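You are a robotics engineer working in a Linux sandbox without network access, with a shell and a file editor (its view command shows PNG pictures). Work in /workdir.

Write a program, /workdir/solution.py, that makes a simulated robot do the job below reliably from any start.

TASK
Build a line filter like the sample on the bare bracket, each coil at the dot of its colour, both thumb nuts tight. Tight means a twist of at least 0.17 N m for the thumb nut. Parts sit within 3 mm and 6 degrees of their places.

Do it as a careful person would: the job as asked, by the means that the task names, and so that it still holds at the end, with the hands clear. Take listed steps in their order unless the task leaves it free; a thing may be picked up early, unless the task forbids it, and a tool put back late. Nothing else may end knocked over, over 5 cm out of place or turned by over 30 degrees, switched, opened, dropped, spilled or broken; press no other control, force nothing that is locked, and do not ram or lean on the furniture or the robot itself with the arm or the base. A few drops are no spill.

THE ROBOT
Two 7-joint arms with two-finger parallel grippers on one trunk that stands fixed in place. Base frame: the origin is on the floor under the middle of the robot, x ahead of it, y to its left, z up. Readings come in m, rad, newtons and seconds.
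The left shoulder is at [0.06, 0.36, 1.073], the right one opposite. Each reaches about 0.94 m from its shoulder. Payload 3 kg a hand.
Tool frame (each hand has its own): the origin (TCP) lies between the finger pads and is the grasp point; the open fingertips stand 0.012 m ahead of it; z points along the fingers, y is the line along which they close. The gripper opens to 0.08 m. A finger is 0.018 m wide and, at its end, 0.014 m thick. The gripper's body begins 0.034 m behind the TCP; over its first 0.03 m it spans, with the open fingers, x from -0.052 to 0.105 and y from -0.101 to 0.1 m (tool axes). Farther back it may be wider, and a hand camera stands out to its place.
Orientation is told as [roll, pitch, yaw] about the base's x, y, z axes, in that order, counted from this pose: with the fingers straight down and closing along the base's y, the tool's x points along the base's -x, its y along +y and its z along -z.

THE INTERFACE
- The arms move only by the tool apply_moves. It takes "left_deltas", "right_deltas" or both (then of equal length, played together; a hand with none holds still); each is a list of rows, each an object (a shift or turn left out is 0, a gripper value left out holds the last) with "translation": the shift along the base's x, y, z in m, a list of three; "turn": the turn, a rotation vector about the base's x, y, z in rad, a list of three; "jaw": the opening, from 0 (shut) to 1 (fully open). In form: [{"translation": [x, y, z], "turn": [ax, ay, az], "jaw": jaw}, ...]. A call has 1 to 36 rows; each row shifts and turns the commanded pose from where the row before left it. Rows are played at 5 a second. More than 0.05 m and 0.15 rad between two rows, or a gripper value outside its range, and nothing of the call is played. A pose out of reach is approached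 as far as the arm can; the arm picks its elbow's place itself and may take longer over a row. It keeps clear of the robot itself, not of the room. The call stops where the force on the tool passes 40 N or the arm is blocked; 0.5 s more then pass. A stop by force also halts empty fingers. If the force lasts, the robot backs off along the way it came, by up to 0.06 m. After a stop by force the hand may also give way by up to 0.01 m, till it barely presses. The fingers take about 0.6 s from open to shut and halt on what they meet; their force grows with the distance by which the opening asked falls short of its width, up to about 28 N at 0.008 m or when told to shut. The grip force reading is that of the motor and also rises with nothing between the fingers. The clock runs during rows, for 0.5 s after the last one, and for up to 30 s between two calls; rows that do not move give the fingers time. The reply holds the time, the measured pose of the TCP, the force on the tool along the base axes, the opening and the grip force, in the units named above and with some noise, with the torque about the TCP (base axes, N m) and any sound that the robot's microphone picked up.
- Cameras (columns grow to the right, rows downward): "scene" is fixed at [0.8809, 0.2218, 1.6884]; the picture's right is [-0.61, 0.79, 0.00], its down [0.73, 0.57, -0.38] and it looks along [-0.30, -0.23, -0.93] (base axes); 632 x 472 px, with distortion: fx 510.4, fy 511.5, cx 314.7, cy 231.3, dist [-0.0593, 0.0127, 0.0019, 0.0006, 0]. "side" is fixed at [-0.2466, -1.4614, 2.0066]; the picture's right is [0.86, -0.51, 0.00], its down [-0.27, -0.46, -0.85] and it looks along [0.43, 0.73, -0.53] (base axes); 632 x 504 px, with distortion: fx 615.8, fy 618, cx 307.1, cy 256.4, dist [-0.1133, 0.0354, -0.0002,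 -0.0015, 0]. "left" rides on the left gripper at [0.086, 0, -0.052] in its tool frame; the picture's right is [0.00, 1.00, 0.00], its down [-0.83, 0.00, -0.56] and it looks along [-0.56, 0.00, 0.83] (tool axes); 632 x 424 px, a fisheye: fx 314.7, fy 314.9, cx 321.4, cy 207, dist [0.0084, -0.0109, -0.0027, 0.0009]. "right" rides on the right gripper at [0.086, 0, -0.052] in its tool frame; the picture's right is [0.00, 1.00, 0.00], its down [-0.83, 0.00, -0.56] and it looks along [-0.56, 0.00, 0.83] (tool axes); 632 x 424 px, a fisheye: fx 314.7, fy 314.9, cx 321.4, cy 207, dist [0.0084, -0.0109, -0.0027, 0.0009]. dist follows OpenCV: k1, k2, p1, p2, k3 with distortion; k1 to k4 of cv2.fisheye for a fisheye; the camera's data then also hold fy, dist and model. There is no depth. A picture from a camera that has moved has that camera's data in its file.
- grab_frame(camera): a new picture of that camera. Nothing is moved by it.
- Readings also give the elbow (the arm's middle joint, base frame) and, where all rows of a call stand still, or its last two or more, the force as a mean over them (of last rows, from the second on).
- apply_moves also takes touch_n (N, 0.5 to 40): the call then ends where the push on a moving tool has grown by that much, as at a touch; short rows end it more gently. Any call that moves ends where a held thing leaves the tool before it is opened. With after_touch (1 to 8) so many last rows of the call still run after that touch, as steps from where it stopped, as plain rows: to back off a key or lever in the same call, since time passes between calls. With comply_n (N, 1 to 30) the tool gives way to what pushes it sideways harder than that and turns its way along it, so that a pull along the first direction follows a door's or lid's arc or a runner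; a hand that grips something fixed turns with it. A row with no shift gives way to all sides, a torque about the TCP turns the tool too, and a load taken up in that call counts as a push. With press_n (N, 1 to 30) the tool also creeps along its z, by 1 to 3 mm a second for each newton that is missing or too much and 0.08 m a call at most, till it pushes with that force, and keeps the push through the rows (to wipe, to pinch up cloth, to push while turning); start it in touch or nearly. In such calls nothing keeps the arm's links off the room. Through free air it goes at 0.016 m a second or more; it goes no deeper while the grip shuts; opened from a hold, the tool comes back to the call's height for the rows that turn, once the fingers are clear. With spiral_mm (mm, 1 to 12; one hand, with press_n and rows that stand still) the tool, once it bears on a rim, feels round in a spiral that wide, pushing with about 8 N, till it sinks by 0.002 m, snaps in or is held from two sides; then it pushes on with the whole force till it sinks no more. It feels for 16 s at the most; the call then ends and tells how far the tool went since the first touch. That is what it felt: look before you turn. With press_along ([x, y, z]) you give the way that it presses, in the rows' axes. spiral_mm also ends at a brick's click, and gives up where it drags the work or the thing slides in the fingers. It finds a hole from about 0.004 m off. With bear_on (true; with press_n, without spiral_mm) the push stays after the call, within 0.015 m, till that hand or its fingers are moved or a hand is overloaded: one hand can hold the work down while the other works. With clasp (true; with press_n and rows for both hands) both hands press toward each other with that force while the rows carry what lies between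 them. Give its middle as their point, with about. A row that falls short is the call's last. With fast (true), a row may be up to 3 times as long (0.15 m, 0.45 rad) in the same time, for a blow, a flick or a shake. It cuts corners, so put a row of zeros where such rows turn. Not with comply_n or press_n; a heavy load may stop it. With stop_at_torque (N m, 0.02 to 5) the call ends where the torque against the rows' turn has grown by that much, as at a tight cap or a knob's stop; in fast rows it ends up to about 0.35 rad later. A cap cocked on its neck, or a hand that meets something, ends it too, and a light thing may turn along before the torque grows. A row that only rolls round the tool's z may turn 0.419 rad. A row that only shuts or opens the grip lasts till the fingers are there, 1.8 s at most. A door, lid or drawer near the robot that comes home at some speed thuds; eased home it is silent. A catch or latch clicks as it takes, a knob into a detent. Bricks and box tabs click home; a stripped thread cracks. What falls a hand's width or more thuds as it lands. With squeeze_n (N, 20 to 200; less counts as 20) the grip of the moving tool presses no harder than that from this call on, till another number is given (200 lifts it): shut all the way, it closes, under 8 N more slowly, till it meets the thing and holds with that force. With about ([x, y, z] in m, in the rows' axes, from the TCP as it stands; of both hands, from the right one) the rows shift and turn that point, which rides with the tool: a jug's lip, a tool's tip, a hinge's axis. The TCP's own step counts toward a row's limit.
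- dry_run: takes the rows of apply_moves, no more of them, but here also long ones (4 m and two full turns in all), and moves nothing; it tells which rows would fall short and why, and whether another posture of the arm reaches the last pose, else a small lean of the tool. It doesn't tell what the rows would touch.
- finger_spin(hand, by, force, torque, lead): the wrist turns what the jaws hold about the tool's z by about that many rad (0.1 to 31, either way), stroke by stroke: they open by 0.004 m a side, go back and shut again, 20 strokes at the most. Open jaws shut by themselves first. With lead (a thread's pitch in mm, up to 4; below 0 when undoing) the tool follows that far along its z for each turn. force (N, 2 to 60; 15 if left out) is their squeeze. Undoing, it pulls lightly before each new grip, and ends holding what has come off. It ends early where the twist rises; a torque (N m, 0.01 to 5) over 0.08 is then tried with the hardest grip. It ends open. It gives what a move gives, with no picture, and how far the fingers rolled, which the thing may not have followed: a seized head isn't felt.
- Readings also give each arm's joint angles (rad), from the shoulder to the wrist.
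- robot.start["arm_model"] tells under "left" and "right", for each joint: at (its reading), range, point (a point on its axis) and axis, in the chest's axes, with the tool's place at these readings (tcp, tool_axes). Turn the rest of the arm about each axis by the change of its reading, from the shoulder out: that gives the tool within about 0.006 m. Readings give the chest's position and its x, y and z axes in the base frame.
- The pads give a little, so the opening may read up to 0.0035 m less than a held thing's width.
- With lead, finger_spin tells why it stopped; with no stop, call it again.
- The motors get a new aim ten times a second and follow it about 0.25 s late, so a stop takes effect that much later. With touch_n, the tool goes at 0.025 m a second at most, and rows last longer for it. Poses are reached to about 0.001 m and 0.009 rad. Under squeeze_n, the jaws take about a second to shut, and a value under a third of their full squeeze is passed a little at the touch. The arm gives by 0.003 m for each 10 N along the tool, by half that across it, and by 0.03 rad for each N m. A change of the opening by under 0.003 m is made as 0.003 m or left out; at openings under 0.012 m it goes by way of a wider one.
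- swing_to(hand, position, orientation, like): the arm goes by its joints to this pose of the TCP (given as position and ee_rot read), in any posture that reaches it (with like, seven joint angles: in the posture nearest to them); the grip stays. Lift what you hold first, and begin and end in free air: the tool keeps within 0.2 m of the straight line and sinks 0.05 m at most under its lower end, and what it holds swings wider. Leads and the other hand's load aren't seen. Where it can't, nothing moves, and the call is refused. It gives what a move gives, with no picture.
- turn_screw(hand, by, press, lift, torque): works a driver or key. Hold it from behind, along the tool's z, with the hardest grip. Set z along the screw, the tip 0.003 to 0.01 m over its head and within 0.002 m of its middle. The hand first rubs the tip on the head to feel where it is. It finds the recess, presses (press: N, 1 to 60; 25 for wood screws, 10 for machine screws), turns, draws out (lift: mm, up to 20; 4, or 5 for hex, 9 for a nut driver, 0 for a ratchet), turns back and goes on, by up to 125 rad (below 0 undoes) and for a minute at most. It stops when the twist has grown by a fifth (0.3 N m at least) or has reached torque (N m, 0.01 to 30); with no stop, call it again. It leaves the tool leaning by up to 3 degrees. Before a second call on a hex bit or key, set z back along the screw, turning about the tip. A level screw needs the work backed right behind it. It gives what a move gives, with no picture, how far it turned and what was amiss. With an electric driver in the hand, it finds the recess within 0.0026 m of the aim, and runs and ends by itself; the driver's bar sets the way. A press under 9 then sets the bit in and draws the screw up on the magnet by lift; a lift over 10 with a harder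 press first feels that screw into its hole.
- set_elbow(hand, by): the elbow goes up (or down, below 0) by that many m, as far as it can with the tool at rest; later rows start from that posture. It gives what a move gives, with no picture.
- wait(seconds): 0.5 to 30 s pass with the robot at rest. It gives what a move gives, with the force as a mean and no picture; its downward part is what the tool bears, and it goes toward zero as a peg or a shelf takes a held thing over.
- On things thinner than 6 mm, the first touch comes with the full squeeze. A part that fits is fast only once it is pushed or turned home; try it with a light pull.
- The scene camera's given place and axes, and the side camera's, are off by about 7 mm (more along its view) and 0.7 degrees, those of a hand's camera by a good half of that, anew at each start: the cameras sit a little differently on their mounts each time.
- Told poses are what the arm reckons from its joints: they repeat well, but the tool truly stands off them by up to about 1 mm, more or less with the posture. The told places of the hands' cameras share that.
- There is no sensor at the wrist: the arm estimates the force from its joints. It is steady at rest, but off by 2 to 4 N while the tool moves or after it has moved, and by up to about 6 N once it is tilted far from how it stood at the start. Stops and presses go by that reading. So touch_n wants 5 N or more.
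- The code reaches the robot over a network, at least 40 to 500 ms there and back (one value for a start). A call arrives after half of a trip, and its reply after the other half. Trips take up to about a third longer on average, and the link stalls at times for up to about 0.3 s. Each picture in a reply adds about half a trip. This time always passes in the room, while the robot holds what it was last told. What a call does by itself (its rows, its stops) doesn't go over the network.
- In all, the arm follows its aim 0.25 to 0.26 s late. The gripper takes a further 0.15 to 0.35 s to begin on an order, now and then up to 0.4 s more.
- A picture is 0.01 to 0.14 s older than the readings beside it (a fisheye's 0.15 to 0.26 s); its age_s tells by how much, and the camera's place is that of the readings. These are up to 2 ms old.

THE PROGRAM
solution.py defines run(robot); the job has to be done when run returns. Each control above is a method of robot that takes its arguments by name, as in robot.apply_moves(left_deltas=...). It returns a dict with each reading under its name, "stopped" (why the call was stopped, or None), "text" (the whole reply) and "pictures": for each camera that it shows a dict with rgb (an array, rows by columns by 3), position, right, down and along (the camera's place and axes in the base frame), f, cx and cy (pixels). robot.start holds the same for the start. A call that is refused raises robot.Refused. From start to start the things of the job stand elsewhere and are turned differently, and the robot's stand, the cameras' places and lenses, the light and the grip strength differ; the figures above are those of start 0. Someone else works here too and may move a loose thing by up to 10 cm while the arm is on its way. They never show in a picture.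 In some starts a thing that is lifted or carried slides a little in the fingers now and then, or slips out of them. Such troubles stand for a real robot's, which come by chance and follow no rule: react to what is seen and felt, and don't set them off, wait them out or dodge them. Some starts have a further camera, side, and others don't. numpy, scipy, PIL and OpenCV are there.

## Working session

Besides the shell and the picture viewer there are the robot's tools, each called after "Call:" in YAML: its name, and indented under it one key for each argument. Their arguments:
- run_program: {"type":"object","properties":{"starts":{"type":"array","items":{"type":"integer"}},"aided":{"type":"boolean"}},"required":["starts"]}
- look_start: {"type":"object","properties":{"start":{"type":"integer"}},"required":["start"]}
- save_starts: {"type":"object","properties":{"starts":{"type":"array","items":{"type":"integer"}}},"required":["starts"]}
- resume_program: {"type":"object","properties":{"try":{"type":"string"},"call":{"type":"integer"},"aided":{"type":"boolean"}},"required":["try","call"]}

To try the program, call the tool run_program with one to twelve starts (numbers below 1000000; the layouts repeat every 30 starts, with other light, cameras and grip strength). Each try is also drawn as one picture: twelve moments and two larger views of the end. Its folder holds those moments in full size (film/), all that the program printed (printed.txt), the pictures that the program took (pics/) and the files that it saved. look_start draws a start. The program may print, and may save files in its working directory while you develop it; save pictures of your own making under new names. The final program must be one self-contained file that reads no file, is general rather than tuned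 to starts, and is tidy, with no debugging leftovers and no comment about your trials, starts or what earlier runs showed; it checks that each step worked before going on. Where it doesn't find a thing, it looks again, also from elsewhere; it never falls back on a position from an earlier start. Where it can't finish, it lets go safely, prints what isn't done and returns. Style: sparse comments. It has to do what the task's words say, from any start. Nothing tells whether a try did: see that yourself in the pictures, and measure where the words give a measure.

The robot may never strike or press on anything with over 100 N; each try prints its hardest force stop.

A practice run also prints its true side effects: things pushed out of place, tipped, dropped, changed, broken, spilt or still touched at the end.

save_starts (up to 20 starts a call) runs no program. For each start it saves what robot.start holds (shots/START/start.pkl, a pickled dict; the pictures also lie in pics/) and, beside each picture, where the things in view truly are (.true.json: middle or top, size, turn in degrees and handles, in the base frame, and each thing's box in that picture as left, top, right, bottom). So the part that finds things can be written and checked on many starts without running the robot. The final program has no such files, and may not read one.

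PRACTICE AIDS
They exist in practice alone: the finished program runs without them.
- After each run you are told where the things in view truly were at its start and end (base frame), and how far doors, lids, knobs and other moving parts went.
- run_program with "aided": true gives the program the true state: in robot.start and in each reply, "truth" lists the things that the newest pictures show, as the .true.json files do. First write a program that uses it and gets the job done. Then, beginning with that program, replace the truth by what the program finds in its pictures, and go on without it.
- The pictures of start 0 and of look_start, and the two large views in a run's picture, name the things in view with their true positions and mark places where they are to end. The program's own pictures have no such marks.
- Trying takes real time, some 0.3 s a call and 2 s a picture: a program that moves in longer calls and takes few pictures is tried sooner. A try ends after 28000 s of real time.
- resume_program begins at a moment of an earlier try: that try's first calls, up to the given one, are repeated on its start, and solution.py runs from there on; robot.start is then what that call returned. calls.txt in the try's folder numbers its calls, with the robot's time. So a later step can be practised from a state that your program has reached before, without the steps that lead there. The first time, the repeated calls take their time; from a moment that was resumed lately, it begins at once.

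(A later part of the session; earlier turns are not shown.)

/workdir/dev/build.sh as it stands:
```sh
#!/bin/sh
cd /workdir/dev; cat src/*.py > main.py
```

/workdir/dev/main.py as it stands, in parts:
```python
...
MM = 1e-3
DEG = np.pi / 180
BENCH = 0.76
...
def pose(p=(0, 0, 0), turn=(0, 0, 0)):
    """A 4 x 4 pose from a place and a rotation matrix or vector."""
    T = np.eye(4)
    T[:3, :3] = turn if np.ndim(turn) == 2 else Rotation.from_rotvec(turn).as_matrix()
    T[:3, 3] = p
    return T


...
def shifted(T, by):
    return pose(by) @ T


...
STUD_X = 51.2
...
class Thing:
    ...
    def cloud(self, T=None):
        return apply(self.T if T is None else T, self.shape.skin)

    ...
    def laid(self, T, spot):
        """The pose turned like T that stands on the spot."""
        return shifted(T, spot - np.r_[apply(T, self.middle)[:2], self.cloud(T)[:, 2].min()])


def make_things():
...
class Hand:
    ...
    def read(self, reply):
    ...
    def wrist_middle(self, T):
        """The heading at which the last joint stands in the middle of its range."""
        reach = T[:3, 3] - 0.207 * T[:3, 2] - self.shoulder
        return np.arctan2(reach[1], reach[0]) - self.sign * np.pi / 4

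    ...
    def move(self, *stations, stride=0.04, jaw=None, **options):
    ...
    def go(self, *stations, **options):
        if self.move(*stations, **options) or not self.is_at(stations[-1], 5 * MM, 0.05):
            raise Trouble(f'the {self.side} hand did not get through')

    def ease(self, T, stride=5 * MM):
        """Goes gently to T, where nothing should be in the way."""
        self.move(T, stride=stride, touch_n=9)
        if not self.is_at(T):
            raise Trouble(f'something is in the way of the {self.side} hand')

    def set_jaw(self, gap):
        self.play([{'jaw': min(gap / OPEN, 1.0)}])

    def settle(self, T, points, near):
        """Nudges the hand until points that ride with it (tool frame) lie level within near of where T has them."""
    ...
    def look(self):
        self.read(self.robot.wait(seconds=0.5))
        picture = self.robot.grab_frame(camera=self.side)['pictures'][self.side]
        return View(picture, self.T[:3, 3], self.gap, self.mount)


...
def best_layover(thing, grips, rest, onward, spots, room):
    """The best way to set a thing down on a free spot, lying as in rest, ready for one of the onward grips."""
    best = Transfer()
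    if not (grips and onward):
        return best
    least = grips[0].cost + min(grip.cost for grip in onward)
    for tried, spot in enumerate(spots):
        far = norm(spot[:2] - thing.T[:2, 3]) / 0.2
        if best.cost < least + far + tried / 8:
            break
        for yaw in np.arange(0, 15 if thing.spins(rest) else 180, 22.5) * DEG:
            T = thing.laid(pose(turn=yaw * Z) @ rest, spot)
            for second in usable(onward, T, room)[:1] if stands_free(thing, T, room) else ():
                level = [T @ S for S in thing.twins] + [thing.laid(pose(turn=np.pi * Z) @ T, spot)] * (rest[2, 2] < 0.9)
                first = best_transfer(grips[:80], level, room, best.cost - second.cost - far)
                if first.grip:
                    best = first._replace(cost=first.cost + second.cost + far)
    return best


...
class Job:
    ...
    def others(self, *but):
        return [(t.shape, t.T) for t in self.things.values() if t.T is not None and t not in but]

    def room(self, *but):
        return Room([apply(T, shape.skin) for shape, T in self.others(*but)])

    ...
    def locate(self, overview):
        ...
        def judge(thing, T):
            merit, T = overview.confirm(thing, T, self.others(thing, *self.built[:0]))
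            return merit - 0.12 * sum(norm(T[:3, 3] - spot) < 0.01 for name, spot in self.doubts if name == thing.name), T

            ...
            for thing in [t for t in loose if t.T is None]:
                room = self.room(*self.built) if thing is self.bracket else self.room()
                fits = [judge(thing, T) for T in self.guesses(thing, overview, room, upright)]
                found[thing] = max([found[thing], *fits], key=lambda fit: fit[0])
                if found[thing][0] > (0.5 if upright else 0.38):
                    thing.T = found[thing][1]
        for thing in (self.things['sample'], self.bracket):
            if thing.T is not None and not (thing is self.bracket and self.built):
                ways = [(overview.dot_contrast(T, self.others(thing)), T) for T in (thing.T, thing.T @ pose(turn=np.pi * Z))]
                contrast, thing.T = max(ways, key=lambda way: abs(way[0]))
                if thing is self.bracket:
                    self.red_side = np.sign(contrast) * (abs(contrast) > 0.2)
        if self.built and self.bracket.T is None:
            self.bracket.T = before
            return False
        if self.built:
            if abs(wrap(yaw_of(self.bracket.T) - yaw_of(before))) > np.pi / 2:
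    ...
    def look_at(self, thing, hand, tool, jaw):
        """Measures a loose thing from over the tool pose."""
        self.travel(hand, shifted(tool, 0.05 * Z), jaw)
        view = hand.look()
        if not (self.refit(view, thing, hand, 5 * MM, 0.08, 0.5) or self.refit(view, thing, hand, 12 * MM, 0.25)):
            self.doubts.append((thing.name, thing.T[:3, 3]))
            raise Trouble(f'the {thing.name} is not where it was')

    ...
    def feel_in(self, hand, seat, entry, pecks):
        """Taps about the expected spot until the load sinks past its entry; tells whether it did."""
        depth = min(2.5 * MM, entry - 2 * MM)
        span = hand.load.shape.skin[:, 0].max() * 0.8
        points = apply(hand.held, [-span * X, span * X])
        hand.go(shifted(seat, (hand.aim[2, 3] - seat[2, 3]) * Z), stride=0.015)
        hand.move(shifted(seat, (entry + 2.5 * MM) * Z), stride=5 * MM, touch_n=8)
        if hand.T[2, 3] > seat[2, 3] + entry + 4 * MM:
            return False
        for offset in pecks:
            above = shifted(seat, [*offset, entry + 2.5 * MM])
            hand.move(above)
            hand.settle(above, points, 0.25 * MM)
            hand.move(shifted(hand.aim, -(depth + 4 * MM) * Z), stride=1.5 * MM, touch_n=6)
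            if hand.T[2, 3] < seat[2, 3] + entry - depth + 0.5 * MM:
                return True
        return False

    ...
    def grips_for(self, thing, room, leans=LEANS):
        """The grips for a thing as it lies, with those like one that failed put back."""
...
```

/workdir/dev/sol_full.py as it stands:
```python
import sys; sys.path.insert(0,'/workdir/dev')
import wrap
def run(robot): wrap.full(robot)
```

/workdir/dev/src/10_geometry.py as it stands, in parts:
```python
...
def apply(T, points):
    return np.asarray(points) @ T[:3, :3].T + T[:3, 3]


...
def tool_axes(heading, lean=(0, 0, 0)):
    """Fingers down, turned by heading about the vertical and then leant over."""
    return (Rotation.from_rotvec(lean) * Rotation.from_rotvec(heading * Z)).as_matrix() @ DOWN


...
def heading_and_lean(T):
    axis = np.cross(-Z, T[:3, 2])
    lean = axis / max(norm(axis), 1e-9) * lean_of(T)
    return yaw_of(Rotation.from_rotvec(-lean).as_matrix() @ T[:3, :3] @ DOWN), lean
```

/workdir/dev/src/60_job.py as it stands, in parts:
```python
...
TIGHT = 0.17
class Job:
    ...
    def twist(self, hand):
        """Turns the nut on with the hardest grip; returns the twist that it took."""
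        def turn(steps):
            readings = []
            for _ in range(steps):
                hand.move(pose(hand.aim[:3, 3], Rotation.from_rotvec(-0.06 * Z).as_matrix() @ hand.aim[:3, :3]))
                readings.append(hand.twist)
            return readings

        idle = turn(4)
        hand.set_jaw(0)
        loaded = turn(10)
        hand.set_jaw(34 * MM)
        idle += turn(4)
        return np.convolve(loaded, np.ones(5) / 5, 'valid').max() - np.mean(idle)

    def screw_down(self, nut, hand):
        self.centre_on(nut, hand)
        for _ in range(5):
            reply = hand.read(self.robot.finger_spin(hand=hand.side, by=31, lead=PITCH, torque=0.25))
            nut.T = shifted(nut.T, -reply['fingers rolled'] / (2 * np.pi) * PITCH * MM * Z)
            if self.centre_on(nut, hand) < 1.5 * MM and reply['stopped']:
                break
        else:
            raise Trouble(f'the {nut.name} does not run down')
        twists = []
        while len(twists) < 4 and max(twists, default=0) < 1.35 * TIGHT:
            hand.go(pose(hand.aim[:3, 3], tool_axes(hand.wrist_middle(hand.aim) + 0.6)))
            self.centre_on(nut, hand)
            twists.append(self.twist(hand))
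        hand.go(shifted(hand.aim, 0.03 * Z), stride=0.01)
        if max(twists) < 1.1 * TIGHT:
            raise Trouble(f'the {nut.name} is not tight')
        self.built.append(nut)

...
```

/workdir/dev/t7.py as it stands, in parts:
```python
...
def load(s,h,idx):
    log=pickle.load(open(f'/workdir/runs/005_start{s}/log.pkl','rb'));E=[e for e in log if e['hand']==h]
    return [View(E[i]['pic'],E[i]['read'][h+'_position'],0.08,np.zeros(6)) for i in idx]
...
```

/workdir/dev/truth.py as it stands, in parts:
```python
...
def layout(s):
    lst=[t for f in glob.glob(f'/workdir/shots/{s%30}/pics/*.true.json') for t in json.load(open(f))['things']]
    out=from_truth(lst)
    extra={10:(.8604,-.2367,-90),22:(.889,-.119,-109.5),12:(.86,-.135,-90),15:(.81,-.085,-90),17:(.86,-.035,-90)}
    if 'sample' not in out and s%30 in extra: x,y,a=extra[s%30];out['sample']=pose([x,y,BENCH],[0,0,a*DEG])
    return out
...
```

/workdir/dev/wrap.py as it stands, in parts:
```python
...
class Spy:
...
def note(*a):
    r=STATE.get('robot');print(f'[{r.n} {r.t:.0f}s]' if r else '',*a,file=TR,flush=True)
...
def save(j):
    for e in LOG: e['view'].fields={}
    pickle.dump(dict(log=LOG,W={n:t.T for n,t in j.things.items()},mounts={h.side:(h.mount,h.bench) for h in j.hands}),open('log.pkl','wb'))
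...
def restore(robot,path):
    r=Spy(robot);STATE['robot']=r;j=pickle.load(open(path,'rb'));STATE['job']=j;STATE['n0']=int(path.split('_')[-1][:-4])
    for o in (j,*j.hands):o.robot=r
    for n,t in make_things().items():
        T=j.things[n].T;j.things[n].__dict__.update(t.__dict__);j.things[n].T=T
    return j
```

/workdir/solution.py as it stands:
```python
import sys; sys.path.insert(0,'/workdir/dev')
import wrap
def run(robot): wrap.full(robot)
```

View /workdir/runs/017_start3/film.png

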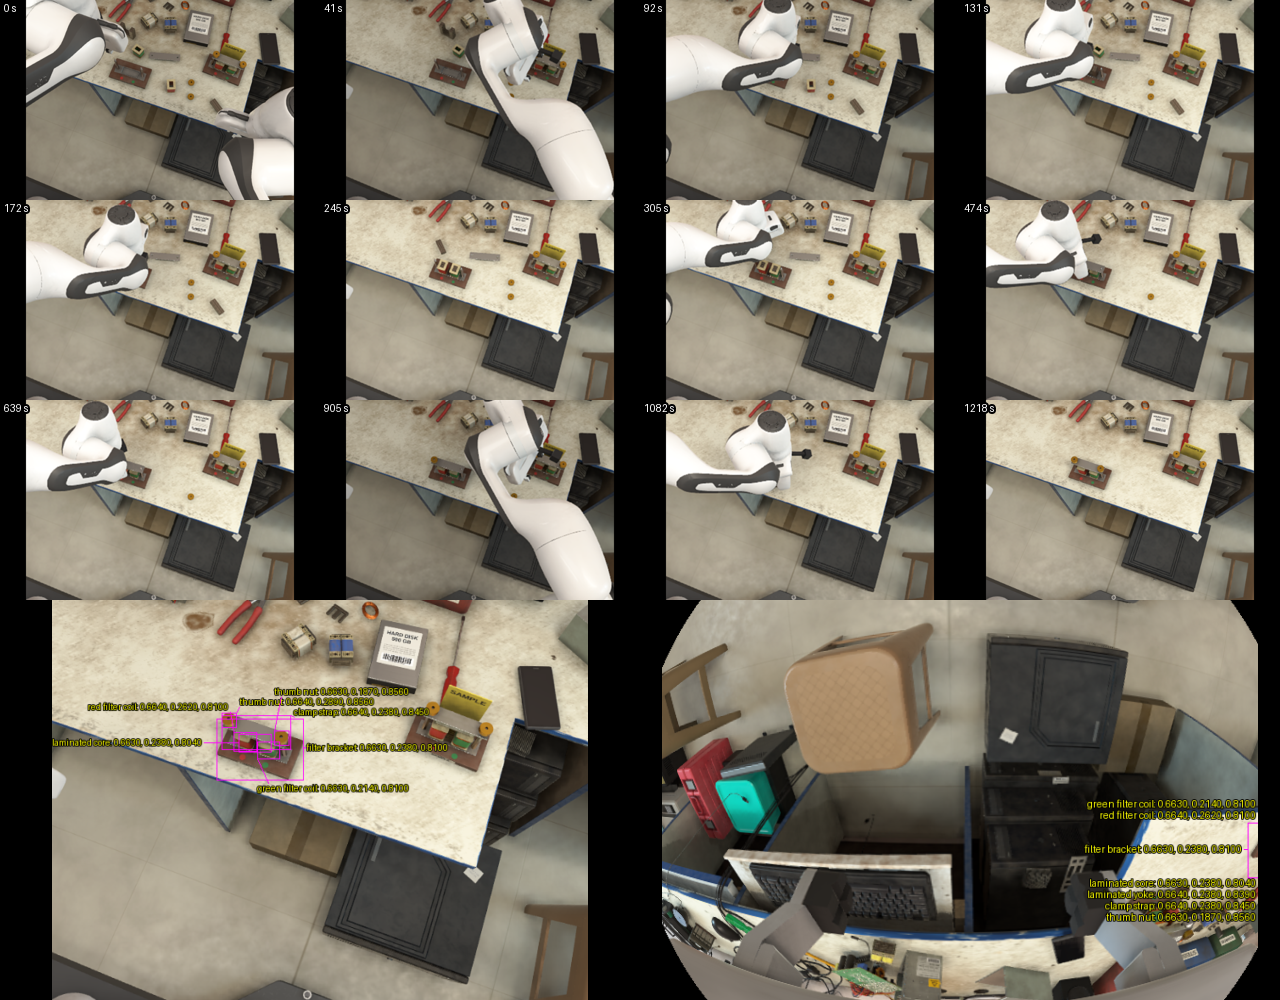

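```bash
cd /workdir/dev; python3 - <<'E'
import re
p='src/50_plan.py';s=open(p).read()
s=s.replace("""                level = [T @ S for S in thing.twins] + [thing.laid(pose(turn=np.pi * Z) @ T, spot)] * (rest[2, 2] < 0.9)
""","""                level = [T @ S for S in thing.twins]
                if rest[2, 2] < 0.9:
                    level.append(thing.laid(pose(turn=np.pi * Z) @ T, spot))
""")
open(p,'w').write(s)
p='src/60_job.py';s=open(p).read()
s=s.replace("""        hand.move(shifted(seat, (entry + 2.5 * MM) * Z), stride=5 * MM, touch_n=8)
        if hand.T[2, 3] > seat[2, 3] + entry + 4 * MM:
            return False
""","""        touched = hand.move(shifted(seat, (entry + 2.5 * MM) * Z), stride=5 * MM, touch_n=8)
        if touched and hand.T[2, 3] > seat[2, 3] + entry + 5 * MM:
            return False
""")
s=s.replace("self.others(thing, *self.built[:0])","self.others(thing)")
open(p,'w').write(s)
E
sh build.sh; cat truth.py | head -60; python3 - <<'E'
import pickle,sys
sys.path.insert(0,'/workdir/dev')
import main
d=pickle.load(open('/workdir/runs/017_start3/log.pkl','rb'))
for i,e in enumerate(d['log']):
    if i in (38,39,40,41,42,43,44,45,54,55,56,57,58,59,80,81,82,83,84):
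        print(i,[(t['name'],t.get('middle'),t.get('turn')) for t in e['truth'] if 'nut' in t['name'] or 'bracket' in t['name']] if e['truth'] else None)
print(d['log'][40]['truth'])
E
```

```text
import pickle,json,glob,sys
sys.path.insert(0,'/workdir/dev')
from main import *
np.set_printoptions(suppress=True,linewidth=170)
NAMES={'filter bracket':'bracket','laminated core':'core','laminated yoke':'yoke','clamp strap':'strap','red filter coil':'red coil','green filter coil':'green coil','sample filter':'sample'}
def from_truth(lst):
    out={};nuts=[]
    for t in lst:
        T=pose([*t['centre'][:2],BENCH],[0,0,t['yaw']*DEG])
        if t['name']=='thumb nut':
            if all(norm(T[:3,3]-n[:3,3])>.005 for n in nuts): nuts.append(T)
        elif t['name'] in NAMES: out[NAMES[t['name']]]=T
    out.update(zip(('first nut','second nut'),nuts));return out
def layout(s):
    lst=[t for f in glob.glob(f'/workdir/shots/{s%30}/pics/*.true.json') for t in json.load(open(f))['things']]
    out=from_truth(lst)
    extra={10:(.8604,-.2367,-90),22:(.889,-.119,-109.5),12:(.86,-.135,-90),15:(.81,-.085,-90),17:(.86,-.035,-90)}
    if 'sample' not in out and s%30 in extra: x,y,a=extra[s%30];out['sample']=pose([x,y,BENCH],[0,0,a*DEG])
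    return out
class Fake:
    def __init__(s,n): s.start=pickle.load(open(f'/workdir/shots/{n}/start.pkl','rb'))
38 [('filter bracket', None, None), ('thumb nut', None, None), ('thumb nut', None, None)]
39 [('filter bracket', None, None), ('thumb nut', None, None), ('thumb nut', None, None)]
40 [('filter bracket', None, None), ('thumb nut', None, None), ('thumb nut', None, None)]
41 [('filter bracket', None, None), ('thumb nut', None, None), ('thumb nut', None, None)]
42 [('filter bracket', None, None), ('thumb nut', None, None), ('thumb nut', None, None)]
43 [('filter bracket', None, None), ('thumb nut', None, None), ('thumb nut', None, None)]
44 [('filter bracket', None, None), ('thumb nut', None, None), ('thumb nut', None, None)]
45 [('filter bracket', None, None), ('thumb nut', None, None), ('thumb nut', None, None)]
54 [('filter bracket', None, None), ('thumb nut', None, None), ('thumb nut', None, None)]
55 [('filter bracket', None, None), ('thumb nut', None, None), ('thumb nut', None, None)]
56 [('filter bracket', None, None), ('thumb nut', None, None), ('thumb nut', None, None)]
57 [('filter bracket', None, None), ('thumb nut', None, None), ('thumb nut', None, None)]
58 [('filter bracket', None, None), ('thumb nut', None, None), ('thumb nut', None, None)]
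59 [('filter bracket', None, None), ('thumb nut', None, None), ('thumb nut', None, None)]
80 [('filter bracket', None, None), ('thumb nut', None, None), ('thumb nut', None, None)]
81 [('filter bracket', None, None), ('thumb nut', None, None), ('thumb nut', None, None)]
82 [('filter bracket', None, None), ('thumb nut', None, None), ('thumb nut', None, None)]
83 [('filter bracket', None, None), ('thumb nut', None, None), ('thumb nut', None, None)]
84 [('filter bracket', None, None), ('thumb nut', None, None), ('thumb nut', None, None)]
[{'name': 'filter bracket', 'centre': [0.665, 0.238, 0.81], 'size': [0.15, 0.084, 0.099], 'yaw': -89.0, 'tilt': 0, 'foot_top_z': [0.76, 0.859]}, {'name': 'laminated core', 'centre': [0.665, 0.238, 0.804], 'size': [0.062, 0.022, 0.056], 'yaw': -88.0, 'tilt': 0, 'foot_top_z': [0.776, 0.832]}, {'name': 'laminated yoke', 'centre': [0.665, 0.238, 0.839], 'size': [0.062, 0.022, 0.014], 'yaw': 91.0, 'tilt': 0, 'foot_top_z': [0.832, 0.846]}, {'name': 'clamp strap', 'centre': [0.666, 0.238, 0.845], 'size': [0.122, 0.029, 0.009], 'yaw': -89.0, 'tilt': 0, 'foot_top_z': [0.84, 0.849]}, {'name': 'red filter coil', 'centre': [0.665, 0.262, 0.81], 'size': [0.032, 0.04, 0.04], 'yaw': -88.0, 'tilt': 2, 'foot_top_z': [0.789, 0.83]}, {'name': 'green filter coil', 'centre': [0.666, 0.214, 0.81], 'size': [0.032, 0.04, 0.04], 'yaw': 92.0, 'tilt': 2, 'foot_top_z': [0.789, 0.83]}, {'name': 'thumb nut', 'centre': [0.664, 0.289, 0.856], 'size': [0.024, 0.024, 0.013], 'yaw': 67.0, 'tilt': 0, 'foot_top_z': [0.85, 0.863]}, {'name': 'thumb nut', 'centre': [0.654, -0.014, 0.766], 'size': [0.024, 0.024, 0.013], 'yaw': 95.0, 'tilt': 0, 'foot_top_z': [0.76, 0.773]}, {'name': 'choke core', 'centre': [0.906, 0.253, 0.778], 'size': [0.039, 0.022, 0.051], 'yaw': -125.0, 'tilt':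 90, 'foot_top_z': [0.767, 0.789]}, {'name': 'copper coil', 'centre': [0.902, 0.24, 0.778], 'size': [0.024, 0.036, 0.051], 'yaw': -125.0, 'tilt': 90, 'foot_top_z': [0.76, 0.796]}, {'name': 'copper coil', 'centre': [0.916, 0.261, 0.778], 'size': [0.024, 0.036, 0.051], 'yaw': -125.0, 'tilt': 90, 'foot_top_z': [0.76, 0.796]}, {'name': 'steel yoke', 'centre': [0.931, 0.235, 0.778], 'size': [0.039, 0.022, 0.011], 'yaw': -125.0, 'tilt': 90, 'foot_top_z': [0.767, 0.789]}, {'name': 'copper coil', 'centre': [0.915, 0.171, 0.778], 'size': [0.024, 0.036, 0.051], 'yaw': -70.0, 'tilt': 90, 'foot_top_z': [0.76, 0.796]}, {'name': 'choke core', 'centre': [0.915, 0.158, 0.778], 'size': [0.039, 0.022, 0.051], 'yaw': -70.0, 'tilt': 90, 'foot_top_z': [0.767, 0.789]}, {'name': 'pliers', 'centre': [0.954, 0.372, 0.768], 'size': [0.173, 0.04, 0.016], 'yaw': -15.0, 'tilt': 1, 'foot_top_z': [0.758, 0.777], 'handles': [[0.917, 0.39, 0.767]]}, {'name': 'copper coil', 'centre': [0.923, 0.148, 0.778], 'size': [0.024, 0.036, 0.051], 'yaw': -70.0, 'tilt': 90, 'foot_top_z': [0.76, 0.796]}]
```

```bash
cd /workdir/dev; python3 - <<'E'
import pickle,sys
sys.path.insert(0,'/workdir/dev')
import main
d=pickle.load(open('/workdir/runs/017_start3/log.pkl','rb'))
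for i,e in enumerate(d['log']):
    if i in (38,39,40,41,42,43,44,45,54,55,56,57,58,59,80,81,82,83,84):
        print(i,[(t['name'][:5],t['centre'],t['yaw'],t['tilt']) for t in e['truth'] if ('nut' in t['name'] and t['centre'][2]>.8) or 'bracket' in t['name']] if e['truth'] else None)
E
ls /workdir/runs/016_start18; cat /workdir/runs/016_start18/solution.py; cat /workdir/runs/016_start18/trace.txt | cut -c1-250 | head -70
```

```text
38 [('filte', [0.666, 0.238, 0.81], -89.0, 0), ('thumb', [0.665, 0.289, 0.86], -99.0, 0)]
39 [('filte', [0.666, 0.238, 0.81], -89.0, 0), ('thumb', [0.665, 0.289, 0.858], -112.0, 0)]
40 [('filte', [0.665, 0.238, 0.81], -89.0, 0), ('thumb', [0.664, 0.289, 0.856], 67.0, 0)]
41 [('filte', [0.665, 0.238, 0.81], -89.0, 0), ('thumb', [0.664, 0.289, 0.856], -131.0, 0)]
42 [('filte', [0.665, 0.238, 0.81], -89.0, 0), ('thumb', [0.664, 0.289, 0.856], -131.0, 0)]
43 [('filte', [0.665, 0.238, 0.81], -89.0, 0), ('thumb', [0.664, 0.289, 0.856], -132.0, 0)]
44 [('filte', [0.665, 0.238, 0.81], -89.0, 0), ('thumb', [0.664, 0.289, 0.856], -132.0, 0)]
45 [('filte', [0.665, 0.238, 0.81], -89.0, 0), ('thumb', [0.664, 0.289, 0.856], -133.0, 0)]
54 [('filte', [0.665, 0.238, 0.81], -89.0, 0), ('thumb', [0.664, 0.289, 0.856], -134.0, 0)]
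55 [('filte', [0.665, 0.238, 0.81], -89.0, 0), ('thumb', [0.664, 0.289, 0.856], -134.0, 0)]
56 [('filte', [0.664, 0.239, 0.81], -89.0, 0), ('thumb', [0.663, 0.29, 0.856], -135.0, 0)]
57 [('filte', [0.664, 0.239, 0.81], -89.0, 0), ('thumb', [0.663, 0.29, 0.856], -135.0, 0)]
58 [('filte', [0.664, 0.239, 0.81], -89.0, 0), ('thumb', [0.663, 0.29, 0.856], -136.0, 0)]
59 [('filte', [0.664, 0.239, 0.81], -89.0, 0), ('thumb', [0.663, 0.29, 0.856], -136.0, 0)]
80 [('filte', [0.664, 0.239, 0.81], -89.0, 0), ('thumb', [0.663, 0.29, 0.856], -137.0, 0), ('thumb', [0.665, 0.188, 0.86], -35.0, 0)]
81 [('filte', [0.664, 0.238, 0.81], -90.0, 0), ('thumb', [0.663, 0.289, 0.856], -138.0, 0), ('thumb', [0.664, 0.187, 0.858], 53.0, 0)]
82 [('filte', [0.663, 0.238, 0.81], -90.0, 0), ('thumb', [0.663, 0.289, 0.856], -138.0, 0), ('thumb', [0.663, 0.187, 0.856], -127.0, 0)]
83 [('filte', [0.663, 0.238, 0.81], -90.0, 0), ('thumb', [0.664, 0.289, 0.856], -138.0, 0), ('thumb', [0.663, 0.187, 0.856], -66.0, 0)]
84 [('filte', [0.663, 0.238, 0.81], -90.0, 0), ('thumb', [0.664, 0.289, 0.856], -138.0, 0), ('thumb', [0.663, 0.187, 0.856], -66.0, 0)]
calls.txt
film
film.png
pics
printed.txt
solution.py
trace.txt
import sys; sys.path.insert(0,'/workdir/dev')
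from wrap import *
def run(robot):
    j=restore(robot,'/workdir/runs/011_start18/job_strap.pkl');robot=j.robot
    hand=j.hands[1];hand.aim=None;hand.read(robot.start)
    def st(tag):
        r=robot.wait(seconds=1);t=robot.grab_frame(camera='right')['truth']
        note(tag,r['right_ee_rot'][2],r['right_moment'],r['right_finger_gap'],r['right_gripper_force'],[(x['name'][-4:],x['yaw'],x['centre']) for x in t if x['name']=='filter bracket' or x['name']=='thumb nut' and x['centre'][2]>.8 and x['centre'][1]>0],[l for l in r['text'].split('\n') if 'sound' in l or 'hear' in l])
    st('open');hand.set_jaw(0);st('shut')
    for k in range(12):
        r=robot.apply_moves(right_deltas=[{'turn':[0,0,-.02]}]*2);st(f'step{k} {r["stopped"]}'+str([l for l in r['text'].split('\n') if not l.startswith(('left','right','chest','time'))]))
    hand.set_jaw(.034);st('open')
    for tq in(.5,1.0):
        r=robot.finger_spin(hand='right',by=3,lead=.8,torque=tq);note([l for l in r['text'].split('\n') if not l.startswith(('left','right','chest','time'))]);st(tq)
[2 530s] open 0.552 [0.21, -0.08, 0.01] 0.0352 0.0 [('cket', -82.0, [0.614, 0.089, 0.81]), (' nut', -122.0, [0.606, 0.14, 0.856])] []
[5 534s] shut 0.555 [0.22, -0.15, 0.21] 0.0217 38.3 [('cket', -82.0, [0.614, 0.089, 0.81]), (' nut', -122.0, [0.606, 0.14, 0.856])] []
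[8 538s] step0 None[] 0.517 [-0.1, 0.01, 0.24] 0.0217 39.3 [('cket', -82.0, [0.614, 0.089, 0.81]), (' nut', -125.0, [0.606, 0.14, 0.856])] []
[11 542s] step1 None[] 0.482 [0.36, 0.09, 0.24] 0.0215 39.3 [('cket', -82.0, [0.614, 0.089, 0.81]), (' nut', -127.0, [0.606, 0.14, 0.856])] []
[14 546s] step2 None[] 0.442 [0.24, 0.02, 0.27] 0.0215 39.2 [('cket', -82.0, [0.614, 0.089, 0.81]), (' nut', -130.0, [0.606, 0.14, 0.856])] []
[17 550s] step3 None[] 0.403 [-0.21, -0.01, 0.29] 0.0215 39.2 [('cket', -82.0, [0.614, 0.089, 0.81]), (' nut', -132.0, [0.606, 0.14, 0.856])] []
[20 555s] step4 None[] 0.361 [-0.14, -0.18, 0.28] 0.0215 39.4 [('cket', -82.0, [0.614, 0.089, 0.81]), (' nut', -134.0, [0.607, 0.14, 0.856])] []
[23 559s] step5 None[] 0.322 [-0.07, -0.2, 0.25] 0.0215 38.3 [('cket', -82.0, [0.614, 0.089, 0.81]), (' nut', -136.0, [0.607, 0.14, 0.856])] []
[26 563s] step6 None[] 0.279 [0.39, -0.13, 0.3] 0.0217 38.8 [('cket', -82.0, [0.614, 0.089, 0.81]), (' nut', -139.0, [0.607, 0.14, 0.856])] []
[29 567s] step7 None[] 0.237 [0.0, -0.03, 0.23] 0.0217 38.4 [('cket', -82.0, [0.614, 0.089, 0.81]), (' nut', -140.0, [0.607, 0.14, 0.856])] []
[32 571s] step8 None[] 0.201 [0.06, -0.19, 0.24] 0.022 39.1 [('cket', -82.0, [0.614, 0.089, 0.81]), (' nut', -141.0, [0.607, 0.14, 0.856])] []
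[35 575s] step9 None[] 0.155 [0.11, -0.16, 0.34] 0.022 39.4 [('cket', -82.0, [0.614, 0.089, 0.81]), (' nut', -142.0, [0.607, 0.14, 0.856])] []
[38 579s] step10 None[] 0.121 [-0.28, -0.03, 0.27] 0.0222 39.3 [('cket', -82.0, [0.614, 0.089, 0.81]), (' nut', -143.0, [0.607, 0.14, 0.856])] []
[41 584s] step11 None[] 0.08 [-0.1, 0.05, 0.15] 0.0225 39.3 [('cket', -82.0, [0.614, 0.089, 0.81]), (' nut', -144.0, [0.607, 0.14, 0.856])] []
[44 588s] open 0.07 [0.06, -0.13, 0.08] 0.0345 0.0 [('cket', -82.0, [0.614, 0.089, 0.81]), (' nut', -144.0, [0.607, 0.14, 0.856])] []
[45 616s] STOP finger_spin the twist at the wrist rose to the torque asked for
[45 616s] ['fingers rolled: 2.723', 'strokes: 3', 'stopped: the twist at the wrist rose to the torque asked for']
[47 618s] 0.5 -0.733 [-0.04, 0.05, 0.11] 0.0355 0.1 [('cket', -82.0, [0.614, 0.089, 0.81]), (' nut', -144.0, [0.607, 0.14, 0.856])] []
[48 645s] ['fingers rolled: 3.002', 'strokes: 3']
[50 647s] 1.0 -0.597 [-0.07, -0.13, 0.01] 0.036 0.0 [('cket', -83.0, [0.614, 0.09, 0.81]), (' nut', -145.0, [0.608, 0.14, 0.856])] []
```

```bash
cd /workdir; cat > solution.py <<'E'
import sys; sys.path.insert(0,'/workdir/dev')
from wrap import *
def run(robot):
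    r=Spy(robot);STATE['robot']=r
    hand=Hand(r,'left');P=hand.T[:3,3].copy()
    def truth():
        t=r.grab_frame(camera='left')['truth']
        return [(x['name'][-4:],x['yaw'],x['centre']) for x in t if x['name']=='filter bracket' or x['name']=='thumb nut' and x['centre'][2]>.8]
    note('start',P,truth())
    def steps(n,a=-.06,still=0):
        out=[]
        for k in range(n):
            d=r.apply_moves(left_deltas=[{'turn':[0,0,a]}]+[{}]*still);out.append(d['left_moment'][2])
        hand.aim=None;hand.read(d)
        return np.array(out),d
    for dz,still,shut in ((0,0,0),(0,0,1),(0,4,0),(0,4,1),(-1.5,0,1),(3,0,1),(0,0,0),(0,0,1)):
        T=pose(P+dz*MM*Z,tool_axes(hand.wrist_middle(hand.T)+.8));hand.go(T);hand.settle(T,[0*Z],.3*MM)
        a,_=steps(4,still=still)
        if shut: hand.set_jaw(0)
        b,d=steps(20,still=still)
        w=[r.wait(seconds=s)['left_moment'][2] for s in (.5,.5,3)]
        if shut: hand.set_jaw(.034)
        w2=[r.wait(seconds=s)['left_moment'][2] for s in (.5,3)]
        c,_=steps(4,still=still)
        note('dz',dz,'still',still,'shut',shut,'\n  pre',a,'\n  mid',b,b.mean().round(3),b.std().round(3),'\n  wait',w,'open',w2,'post',c,d['left_finger_gap'],d['left_gripper_force'],d['left_ft_force'],truth())
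E
```

```text
(no output)
```

Call:
resume_program:
  try: "017_start3"
  call: 364
  aided: true

```text
start 3: the program ran to its end; ended at 1038 s after 301 calls; force stops 0; side effects: none; picture: runs/018_start3/film.png
truly, at the start (base frame, m): filter bracket middle [0.666, 0.238, 0.81], turned -89.0 degrees; laminated core middle [0.829, 0.314, 0.788], turned -101.0 degrees; laminated yoke middle [0.649, -0.119, 0.767], turned 53.0 degrees; clamp strap middle [0.78, 0.135, 0.764], turned -75.0 degrees; red filter coil middle [0.665, 0.07, 0.78], turned -68.0 degrees; green filter coil middle [0.76, 0.24, 0.78], turned -17.0 degrees; thumb nut middle [0.709, 0.002, 0.766], turned -71.0 degrees; thumb nut middle [0.654, -0.014, 0.766], turned 95.0 degrees; sample filter middle [0.806, -0.102, 0.827], turned -94.0 degrees; copper coil middle [0.902, 0.24, 0.778], turned -125.0 degrees; choke core middle [0.906, 0.253, 0.778], turned -125.0 degrees
truly, at the end (base frame, m): filter bracket middle [0.664, 0.239, 0.81], turned -89.0 degrees; laminated core middle [0.665, 0.238, 0.804], turned -89.0 degrees; laminated yoke middle [0.665, 0.238, 0.839], turned 91.0 degrees; clamp strap middle [0.665, 0.238, 0.845], turned -89.0 degrees; red filter coil middle [0.664, 0.262, 0.81], turned -89.0 degrees; green filter coil middle [0.665, 0.214, 0.81], turned 91.0 degrees; thumb nut middle [0.664, 0.29, 0.856], turned -152.0 degrees; thumb nut middle [0.654, -0.014, 0.766], turned 95.0 degrees; choke core middle [0.906, 0.253, 0.778], turned -125.0 degrees; copper coil middle [0.902, 0.24, 0.778], turned -125.0 degrees; copper coil middle [0.916, 0.261, 0.778], turned -125.0 degrees; steel yoke middle [0.931, 0.235, 0.778], turned -125.0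 degrees; copper coil middle [0.915, 0.171, 0.778], turned -70.0 degrees; choke core middle [0.915, 0.158, 0.778], turned -70.0 degrees; pliers middle [0.954, 0.372, 0.768], turned -15.0 degrees; copper coil middle [0.923, 0.148, 0.778], turned -70.0 degrees
```

```bash
cd /workdir; cat runs/018_start3/trace.txt
```

```text
[1 0s] start [0.663  0.2894 0.8632] [('cket', -89.0, [0.665, 0.238, 0.81]), (' nut', -134.0, [0.664, 0.289, 0.856])]
[38 710s] dz 0 still 0 shut 0 
  pre [0.15 0.14 0.09 0.09] 
  mid [0.03 0.03 0.07 0.11 0.04 0.09 0.07 0.1  0.1  0.03 0.12 0.14 0.16 0.02 0.06 0.07 0.02 0.11 0.17 0.1 ] 0.082 0.045 
  wait [0.09, 0.09, 0.09] open [0.09, 0.11] post [ 0.09  0.13 -0.01  0.12] 0.0338 0.1 [-1.2, 1.0, 0.4] [('cket', -89.0, [0.665, 0.238, 0.81]), (' nut', -134.0, [0.664, 0.289, 0.856])]
[75 750s] dz 0 still 0 shut 1 
  pre [0.11 0.16 0.16 0.21] 
  mid [0.41 0.51 0.5  0.37 0.31 0.4  0.29 0.29 0.27 0.12 0.24 0.12 0.04 0.09 0.1  0.33 0.32 0.29 0.26 0.31] 0.278 0.128 
  wait [0.19, 0.21, 0.15] open [0.06, 0.07] post [0.09 0.09 0.15 0.08] 0.0228 29.3 [-0.4, -0.2, -1.4] [('cket', -89.0, [0.665, 0.238, 0.81]), (' nut', -142.0, [0.663, 0.289, 0.856])]
[111 811s] dz 0 still 4 shut 0 
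  pre [0.03 0.06 0.04 0.19] 
  mid [ 0.21  0.11  0.15  0.22  0.19  0.21  0.12  0.1   0.13  0.12  0.05 -0.03  0.09  0.12  0.17  0.12  0.14  0.09  0.14  0.16] 0.13 0.057 
  wait [0.15, 0.14, 0.14] open [0.14, 0.14] post [0.13 0.14 0.07 0.08] 0.0338 0.1 [-1.7, 0.0, -1.4] [('cket', -89.0, [0.665, 0.238, 0.81]), (' nut', -142.0, [0.663, 0.289, 0.856])]
[148 873s] dz 0 still 4 shut 1 
  pre [0.12 0.08 0.06 0.11] 
  mid [ 0.03  0.03  0.24  0.34  0.3   0.21  0.24  0.19  0.2   0.14  0.16 -0.04  0.05 -0.06 -0.01  0.03  0.27  0.31  0.31  0.37] 0.166 0.132 
  wait [0.42, 0.36, 0.28] open [0.24, 0.23] post [0.24 0.18 0.17 0.1 ] 0.0228 29.0 [-1.2, -0.1, -1.9] [('cket', -89.0, [0.665, 0.238, 0.81]), (' nut', -145.0, [0.663, 0.289, 0.856])]
[185 913s] dz -1.5 still 0 shut 1 
  pre [0.07 0.1  0.11 0.08] 
  mid [ 0.19 -0.03 -0.05  0.25  0.45  0.42  0.46  0.42  0.28  0.27  0.34  0.29  0.23  0.11  0.08 -0.06  0.09  0.4   0.33  0.37] 0.242 0.164 
  wait [0.26, 0.22, 0.23] open [0.04, 0.06] post [ 0.06  0.14  0.11 -0.03] 0.0224 29.0 [-2.0, -0.9, 0.0] [('cket', -89.0, [0.664, 0.238, 0.81]), (' nut', -148.0, [0.663, 0.289, 0.856])]
[223 954s] dz 3 still 0 shut 1 
  pre [0.09 0.09 0.15 0.1 ] 
  mid [ 0.   -0.08 -0.12  0.06  0.34  0.32  0.42  0.3   0.32  0.29  0.35  0.16  0.22  0.13  0.05  0.01 -0.01  0.34  0.44  0.37] 0.196 0.172 
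  wait [0.26, 0.25, 0.22] open [0.1, 0.09] post [0.08 0.08 0.11 0.05] 0.022 28.9 [-1.5, -0.1, -1.9] [('cket', -89.0, [0.664, 0.238, 0.81]), (' nut', -149.0, [0.663, 0.289, 0.856])]
[262 995s] dz 0 still 0 shut 0 
  pre [0.1  0.01 0.   0.06] 
  mid [ 0.05  0.15  0.2   0.15  0.09  0.08  0.05  0.03  0.    0.11 -0.01 -0.02  0.03  0.11  0.07  0.13  0.12  0.16  0.16  0.15] 0.09 0.062 
  wait [0.16, 0.14, 0.15] open [0.15, 0.17] post [0.18 0.09 0.11 0.14] 0.0342 0.0 [-0.4, -0.2, -1.9] [('cket', -89.0, [0.664, 0.238, 0.81]), (' nut', -149.0, [0.663, 0.289, 0.856])]
[301 1038s] dz 0 still 0 shut 1 
  pre [-0.07 -0.02  0.13 -0.02] 
  mid [ 0.08  0.12  0.07 -0.11  0.14  0.46  0.31  0.35  0.49  0.4   0.37  0.22  0.17  0.07  0.07  0.08 -0.14  0.07  0.37  0.42] 0.2 0.181 
  wait [0.42, 0.27, 0.33] open [0.12, 0.11] post [0.15 0.15 0.1  0.09] 0.022 29.3 [-1.3, -1.7, -0.8] [('cket', -89.0, [0.664, 0.239, 0.81]), (' nut', -152.0, [0.664, 0.29, 0.856])]
```

```bash
cd /workdir
cat > solution.py <<'E'
import sys; sys.path.insert(0,'/workdir/dev')
from wrap import *
def run(robot):
    j=restore(robot,'/workdir/runs/017_start3/job_486.pkl');r=j.robot
    for h in j.hands: h.aim=None;h.read(robot.start)
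    nut=j.things['second nut'];hand=j.hands[0]
    def truth():
        t=r.grab_frame(camera='left')['truth']
        return [(x['yaw'],x['tilt'],x['centre']) for x in t if x['name']=='thumb nut' and x['centre'][1]<.15]
    for k in range(14):
        try:
            g=j.grips_for(nut,j.room(nut),[0])[0];hand=g.hand
            j.look_at(nut,hand,nut.T@g.take,g.opening)
            take=nut.T@g.take@pose(turn=Z*.11*k);T0=nut.T.copy()
            hand.ease(shifted(take,.05*Z));hand.ease(shifted(take,.018*Z));hand.ease(take,4*MM)
            t0=truth();off=(hand.T[:3,3]-take[:3,3])*1e3
            d=r.apply_moves(left_deltas=[{'jaw':0}]);hand.read(d);g0=(d['left_finger_gap'],d['left_gripper_force']);hand.look();t1=truth()
            d=r.apply_moves(left_deltas=[{'translation':[0,0,.00375]}]*4);hand.aim=None;hand.read(d);hand.look();t2=truth()
            note(k,'heading',round(heading_and_lean(take)[0]/DEG),off.round(1),t0,g0,t1,'|',d['left_finger_gap'],d['left_gripper_force'],t2)
            if hand.gap>.006: hand.move(shifted(take,-1*MM*Z),stride=2.5*MM,touch_n=7)
            hand.set_jaw(.04);hand.go(shifted(hand.aim,.03*Z))
            t=truth()[0];nut.T=pose([*t[2][:2],BENCH],T0[:3,:3])
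        except Trouble: pass
    save(j)
E
```

```text
(no output)
```

Call:
resume_program:
  try: "017_start3"
  call: 486
  aided: true

```text
start 3: the program ran to its end; ended at 1117 s after 265 calls; force stops 0; side effects: none; picture: runs/019_start3/film.png
truly, at the start (base frame, m): filter bracket middle [0.666, 0.238, 0.81], turned -89.0 degrees; laminated core middle [0.829, 0.314, 0.788], turned -101.0 degrees; laminated yoke middle [0.649, -0.119, 0.767], turned 53.0 degrees; clamp strap middle [0.78, 0.135, 0.764], turned -75.0 degrees; red filter coil middle [0.665, 0.07, 0.78], turned -68.0 degrees; green filter coil middle [0.76, 0.24, 0.78], turned -17.0 degrees; thumb nut middle [0.709, 0.002, 0.766], turned -71.0 degrees; thumb nut middle [0.654, -0.014, 0.766], turned 95.0 degrees; sample filter middle [0.806, -0.102, 0.827], turned -94.0 degrees; copper coil middle [0.902, 0.24, 0.778], turned -125.0 degrees; choke core middle [0.906, 0.253, 0.778], turned -125.0 degrees
truly, at the end (base frame, m): filter bracket middle [0.664, 0.239, 0.81], turned -89.0 degrees; laminated core middle [0.665, 0.238, 0.804], turned -89.0 degrees; laminated yoke middle [0.665, 0.238, 0.839], turned 91.0 degrees; clamp strap middle [0.665, 0.238, 0.845], turned -89.0 degrees; red filter coil middle [0.664, 0.262, 0.81], turned -89.0 degrees; green filter coil middle [0.665, 0.214, 0.81], turned 91.0 degrees; thumb nut middle [0.664, 0.29, 0.856], turned -137.0 degrees; thumb nut middle [0.65, -0.04, 0.766], turned 74.0 degrees; sample filter middle [0.806, -0.102, 0.827], turned -94.0 degrees; flat screwdriver middle [0.983, -0.07, 0.772], turned 5.0 degrees; hard disk middle [0.95, 0.045, 0.773], turned -84.0 degrees; choke core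 middle [0.915, 0.158, 0.778], turned -70.0 degrees; copper coil middle [0.923, 0.148, 0.778], turned -70.0 degrees; copper coil middle [0.915, 0.171, 0.778], turned -70.0 degrees; steel yoke middle [0.944, 0.169, 0.778], turned -70.0 degrees; copper coil middle [0.902, 0.24, 0.778], turned -125.0 degrees
```

```bash
cd /workdir; grep -v refit runs/019_start3/trace.txt | cut -c1-250
```

```text
[12 856s] STOP apply_moves stopped in row 4 (left hand): the held thing left the tool; the commanded pose is now the measured one
[15 858s] 0 heading 0 [ 0.2 -0.3 -0.1] [(95.0, 0, [0.654, -0.014, 0.766])] (0.0232, 28.3) [(95.0, 0, [0.654, -0.014, 0.767])] | 0.0 22.7 [(99.0, 0, [0.654, -0.012, 0.766])]
[33 874s] 1 heading -6 [-0.3  0.2 -0.1] [(99.0, 0, [0.654, -0.012, 0.766])] (0.0217, 28.8) [(108.0, 0, [0.654, -0.012, 0.767])] | 0.0217 29.3 [(108.0, 0, [0.654, -0.013, 0.782])]
[52 891s] 2 heading -13 [-0.6 -0.1  0.1] [(108.0, 0, [0.654, -0.013, 0.766])] (0.0217, 29.3) [(101.0, 0, [0.654, -0.013, 0.767])] | 0.0217 29.4 [(101.0, 0, [0.654, -0.012, 0.782])]
[71 910s] 3 heading -19 [-0.2  1.4 -1.2] [(117.0, 0, [0.649, -0.037, 0.766])] (0.0232, 28.9) [(117.0, 1, [0.65, -0.036, 0.767])] | 0.0232 28.3 [(117.0, 1, [0.649, -0.035, 0.782])]
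[90 929s] 4 heading -25 [-0.1 -0.2  0.1] [(117.0, 0, [0.65, -0.037, 0.766])] (0.0232, 29.3) [(117.0, 0, [0.65, -0.037, 0.767])] | 0.0232 28.4 [(117.0, 0, [0.651, -0.038, 0.782])]
[109 948s] 5 heading -32 [ 0.3 -0.7 -0.1] [(117.0, 0, [0.65, -0.037, 0.766])] (0.0217, 29.2) [(128.0, 0, [0.649, -0.037, 0.767])] | 0.0217 29.2 [(128.0, 0, [0.649, -0.036, 0.782])]
[128 967s] 6 heading -38 [-0.3 -0.1 -0.4] [(128.0, 0, [0.649, -0.036, 0.766])] (0.0217, 28.5) [(118.0, 2, [0.649, -0.036, 0.767])] | 0.0217 28.6 [(118.0, 2, [0.649, -0.036, 0.781])]
[147 986s] 7 heading -44 [-0.4 -0.5  0.3] [(118.0, 0, [0.649, -0.037, 0.766])] (0.0217, 28.6) [(115.0, 0, [0.649, -0.037, 0.767])] | 0.0217 28.6 [(115.0, 0, [0.649, -0.038, 0.781])]
[166 1007s] 8 heading -50 [-0.1  0.4  0.2] [(115.0, 0, [0.649, -0.037, 0.766])] (0.0217, 29.6) [(105.0, 0, [0.649, -0.038, 0.767])] | 0.0217 29.0 [(105.0, 0, [0.649, -0.038, 0.782])]
[185 1027s] 9 heading -57 [-0.7  0.7 -0.9] [(105.0, 0, [0.649, -0.039, 0.766])] (0.0217, 28.7) [(103.0, 0, [0.649, -0.039, 0.767])] | 0.0217 28.5 [(103.0, 0, [0.65, -0.039, 0.782])]
[204 1048s] 10 heading -63 [ 0.3 -0.3 -0.7] [(102.0, 0, [0.65, -0.04, 0.766])] (0.0217, 29.1) [(93.0, 0, [0.65, -0.04, 0.767])] | 0.0217 29.1 [(93.0, 0, [0.65, -0.04, 0.782])]
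[223 1068s] 11 heading -69 [ 0.4 -0.7  0.3] [(93.0, 0, [0.651, -0.041, 0.766])] (0.0217, 29.1) [(87.0, 0, [0.651, -0.04, 0.767])] | 0.0217 29.4 [(87.0, 0, [0.651, -0.04, 0.782])]
[242 1090s] 12 heading -76 [ 0.1 -0.4  0.6] [(87.0, 0, [0.65, -0.039, 0.766])] (0.0217, 29.2) [(83.0, 0, [0.65, -0.039, 0.767])] | 0.0217 29.2 [(83.0, 0, [0.65, -0.039, 0.781])]
[261 1112s] 13 heading -82 [-0.8 -0.3 -0. ] [(82.0, 0, [0.65, -0.039, 0.766])] (0.0217, 29.0) [(74.0, 0, [0.65, -0.04, 0.767])] | 0.0217 28.8 [(74.0, 0, [0.65, -0.04, 0.782])]
```

```bash
cd /workdir; ls runs/017_start3/film; cd dev; python3 - <<'E'
p='src/60_job.py';s=open(p).read()
s=s.replace("from_rotvec(-0.06 * Z)","from_rotvec(-0.075 * Z)")
s=s.replace("loaded = turn(10)","loaded = turn(14)")
s=s.replace("np.ones(5) / 5","np.ones(3) / 3")
s=s.replace("hand.wrist_middle(hand.aim) + 0.6","hand.wrist_middle(hand.aim) + 0.8")
s=s.replace("while len(twists) < 4 and max(twists, default=0) < 1.35 * TIGHT:","while len(twists) < 2 or len(twists) < 5 and np.mean(twists[-2:]) < 1.4 * TIGHT:")
s=s.replace("if max(twists) < 1.1 * TIGHT:","if np.mean(twists[-2:]) < 1.15 * TIGHT:")
open(p,'w').write(s)
E
sh build.sh; cat > t20.py <<'E'
from truth import *
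th=make_things()
for s in range(30):
    L=layout(s)
    if 'sample' not in L: print(s,'no sample');continue
    c=th['sample'].cloud(L['sample']);out=[]
    for x in (-STUD_X,STUD_X):
        p=apply(L['bracket'],[x*MM,0,0]);hi=c[c[:,2]>.885]
        out.append(round(norm(hi[:,:2]-p[:2],axis=1).min()*1e3))
    print(s,out,end='; ')
E
python3 t20.py; cp sol_full.py ../solution.py
```

```text
00_0s.png
01_41s.png
02_92s.png
03_131s.png
04_172s.png
05_245s.png
06_305s.png
07_474s.png
08_639s.png
09_905s.png
10_1082s.png
11_1218s.png
0 [241, 338]; 1 [321, 258]; 2 [242, 300]; 3 [390, 300]; 4 [292, 281]; 5 [315, 242]; 6 [370, 280]; 7 [290, 218]; 8 [324, 229]; 9 [264, 339]; 10 [280, 186]; 11 [285, 208]; 12 [308, 225]; 13 [241, 290]; 14 [278, 198]; 15 [351, 254]; 16 [216, 309]; 17 [322, 234]; 18 [353, 259]; 19 [391, 305]; 20 [327, 234]; 21 [308, 240]; 22 [192, 259]; 23 [350, 255]; 24 [340, 254]; 25 [245, 321]; 26 [290, 222]; 27 [298, 233]; 28 [306, 223]; 29 no sample
```

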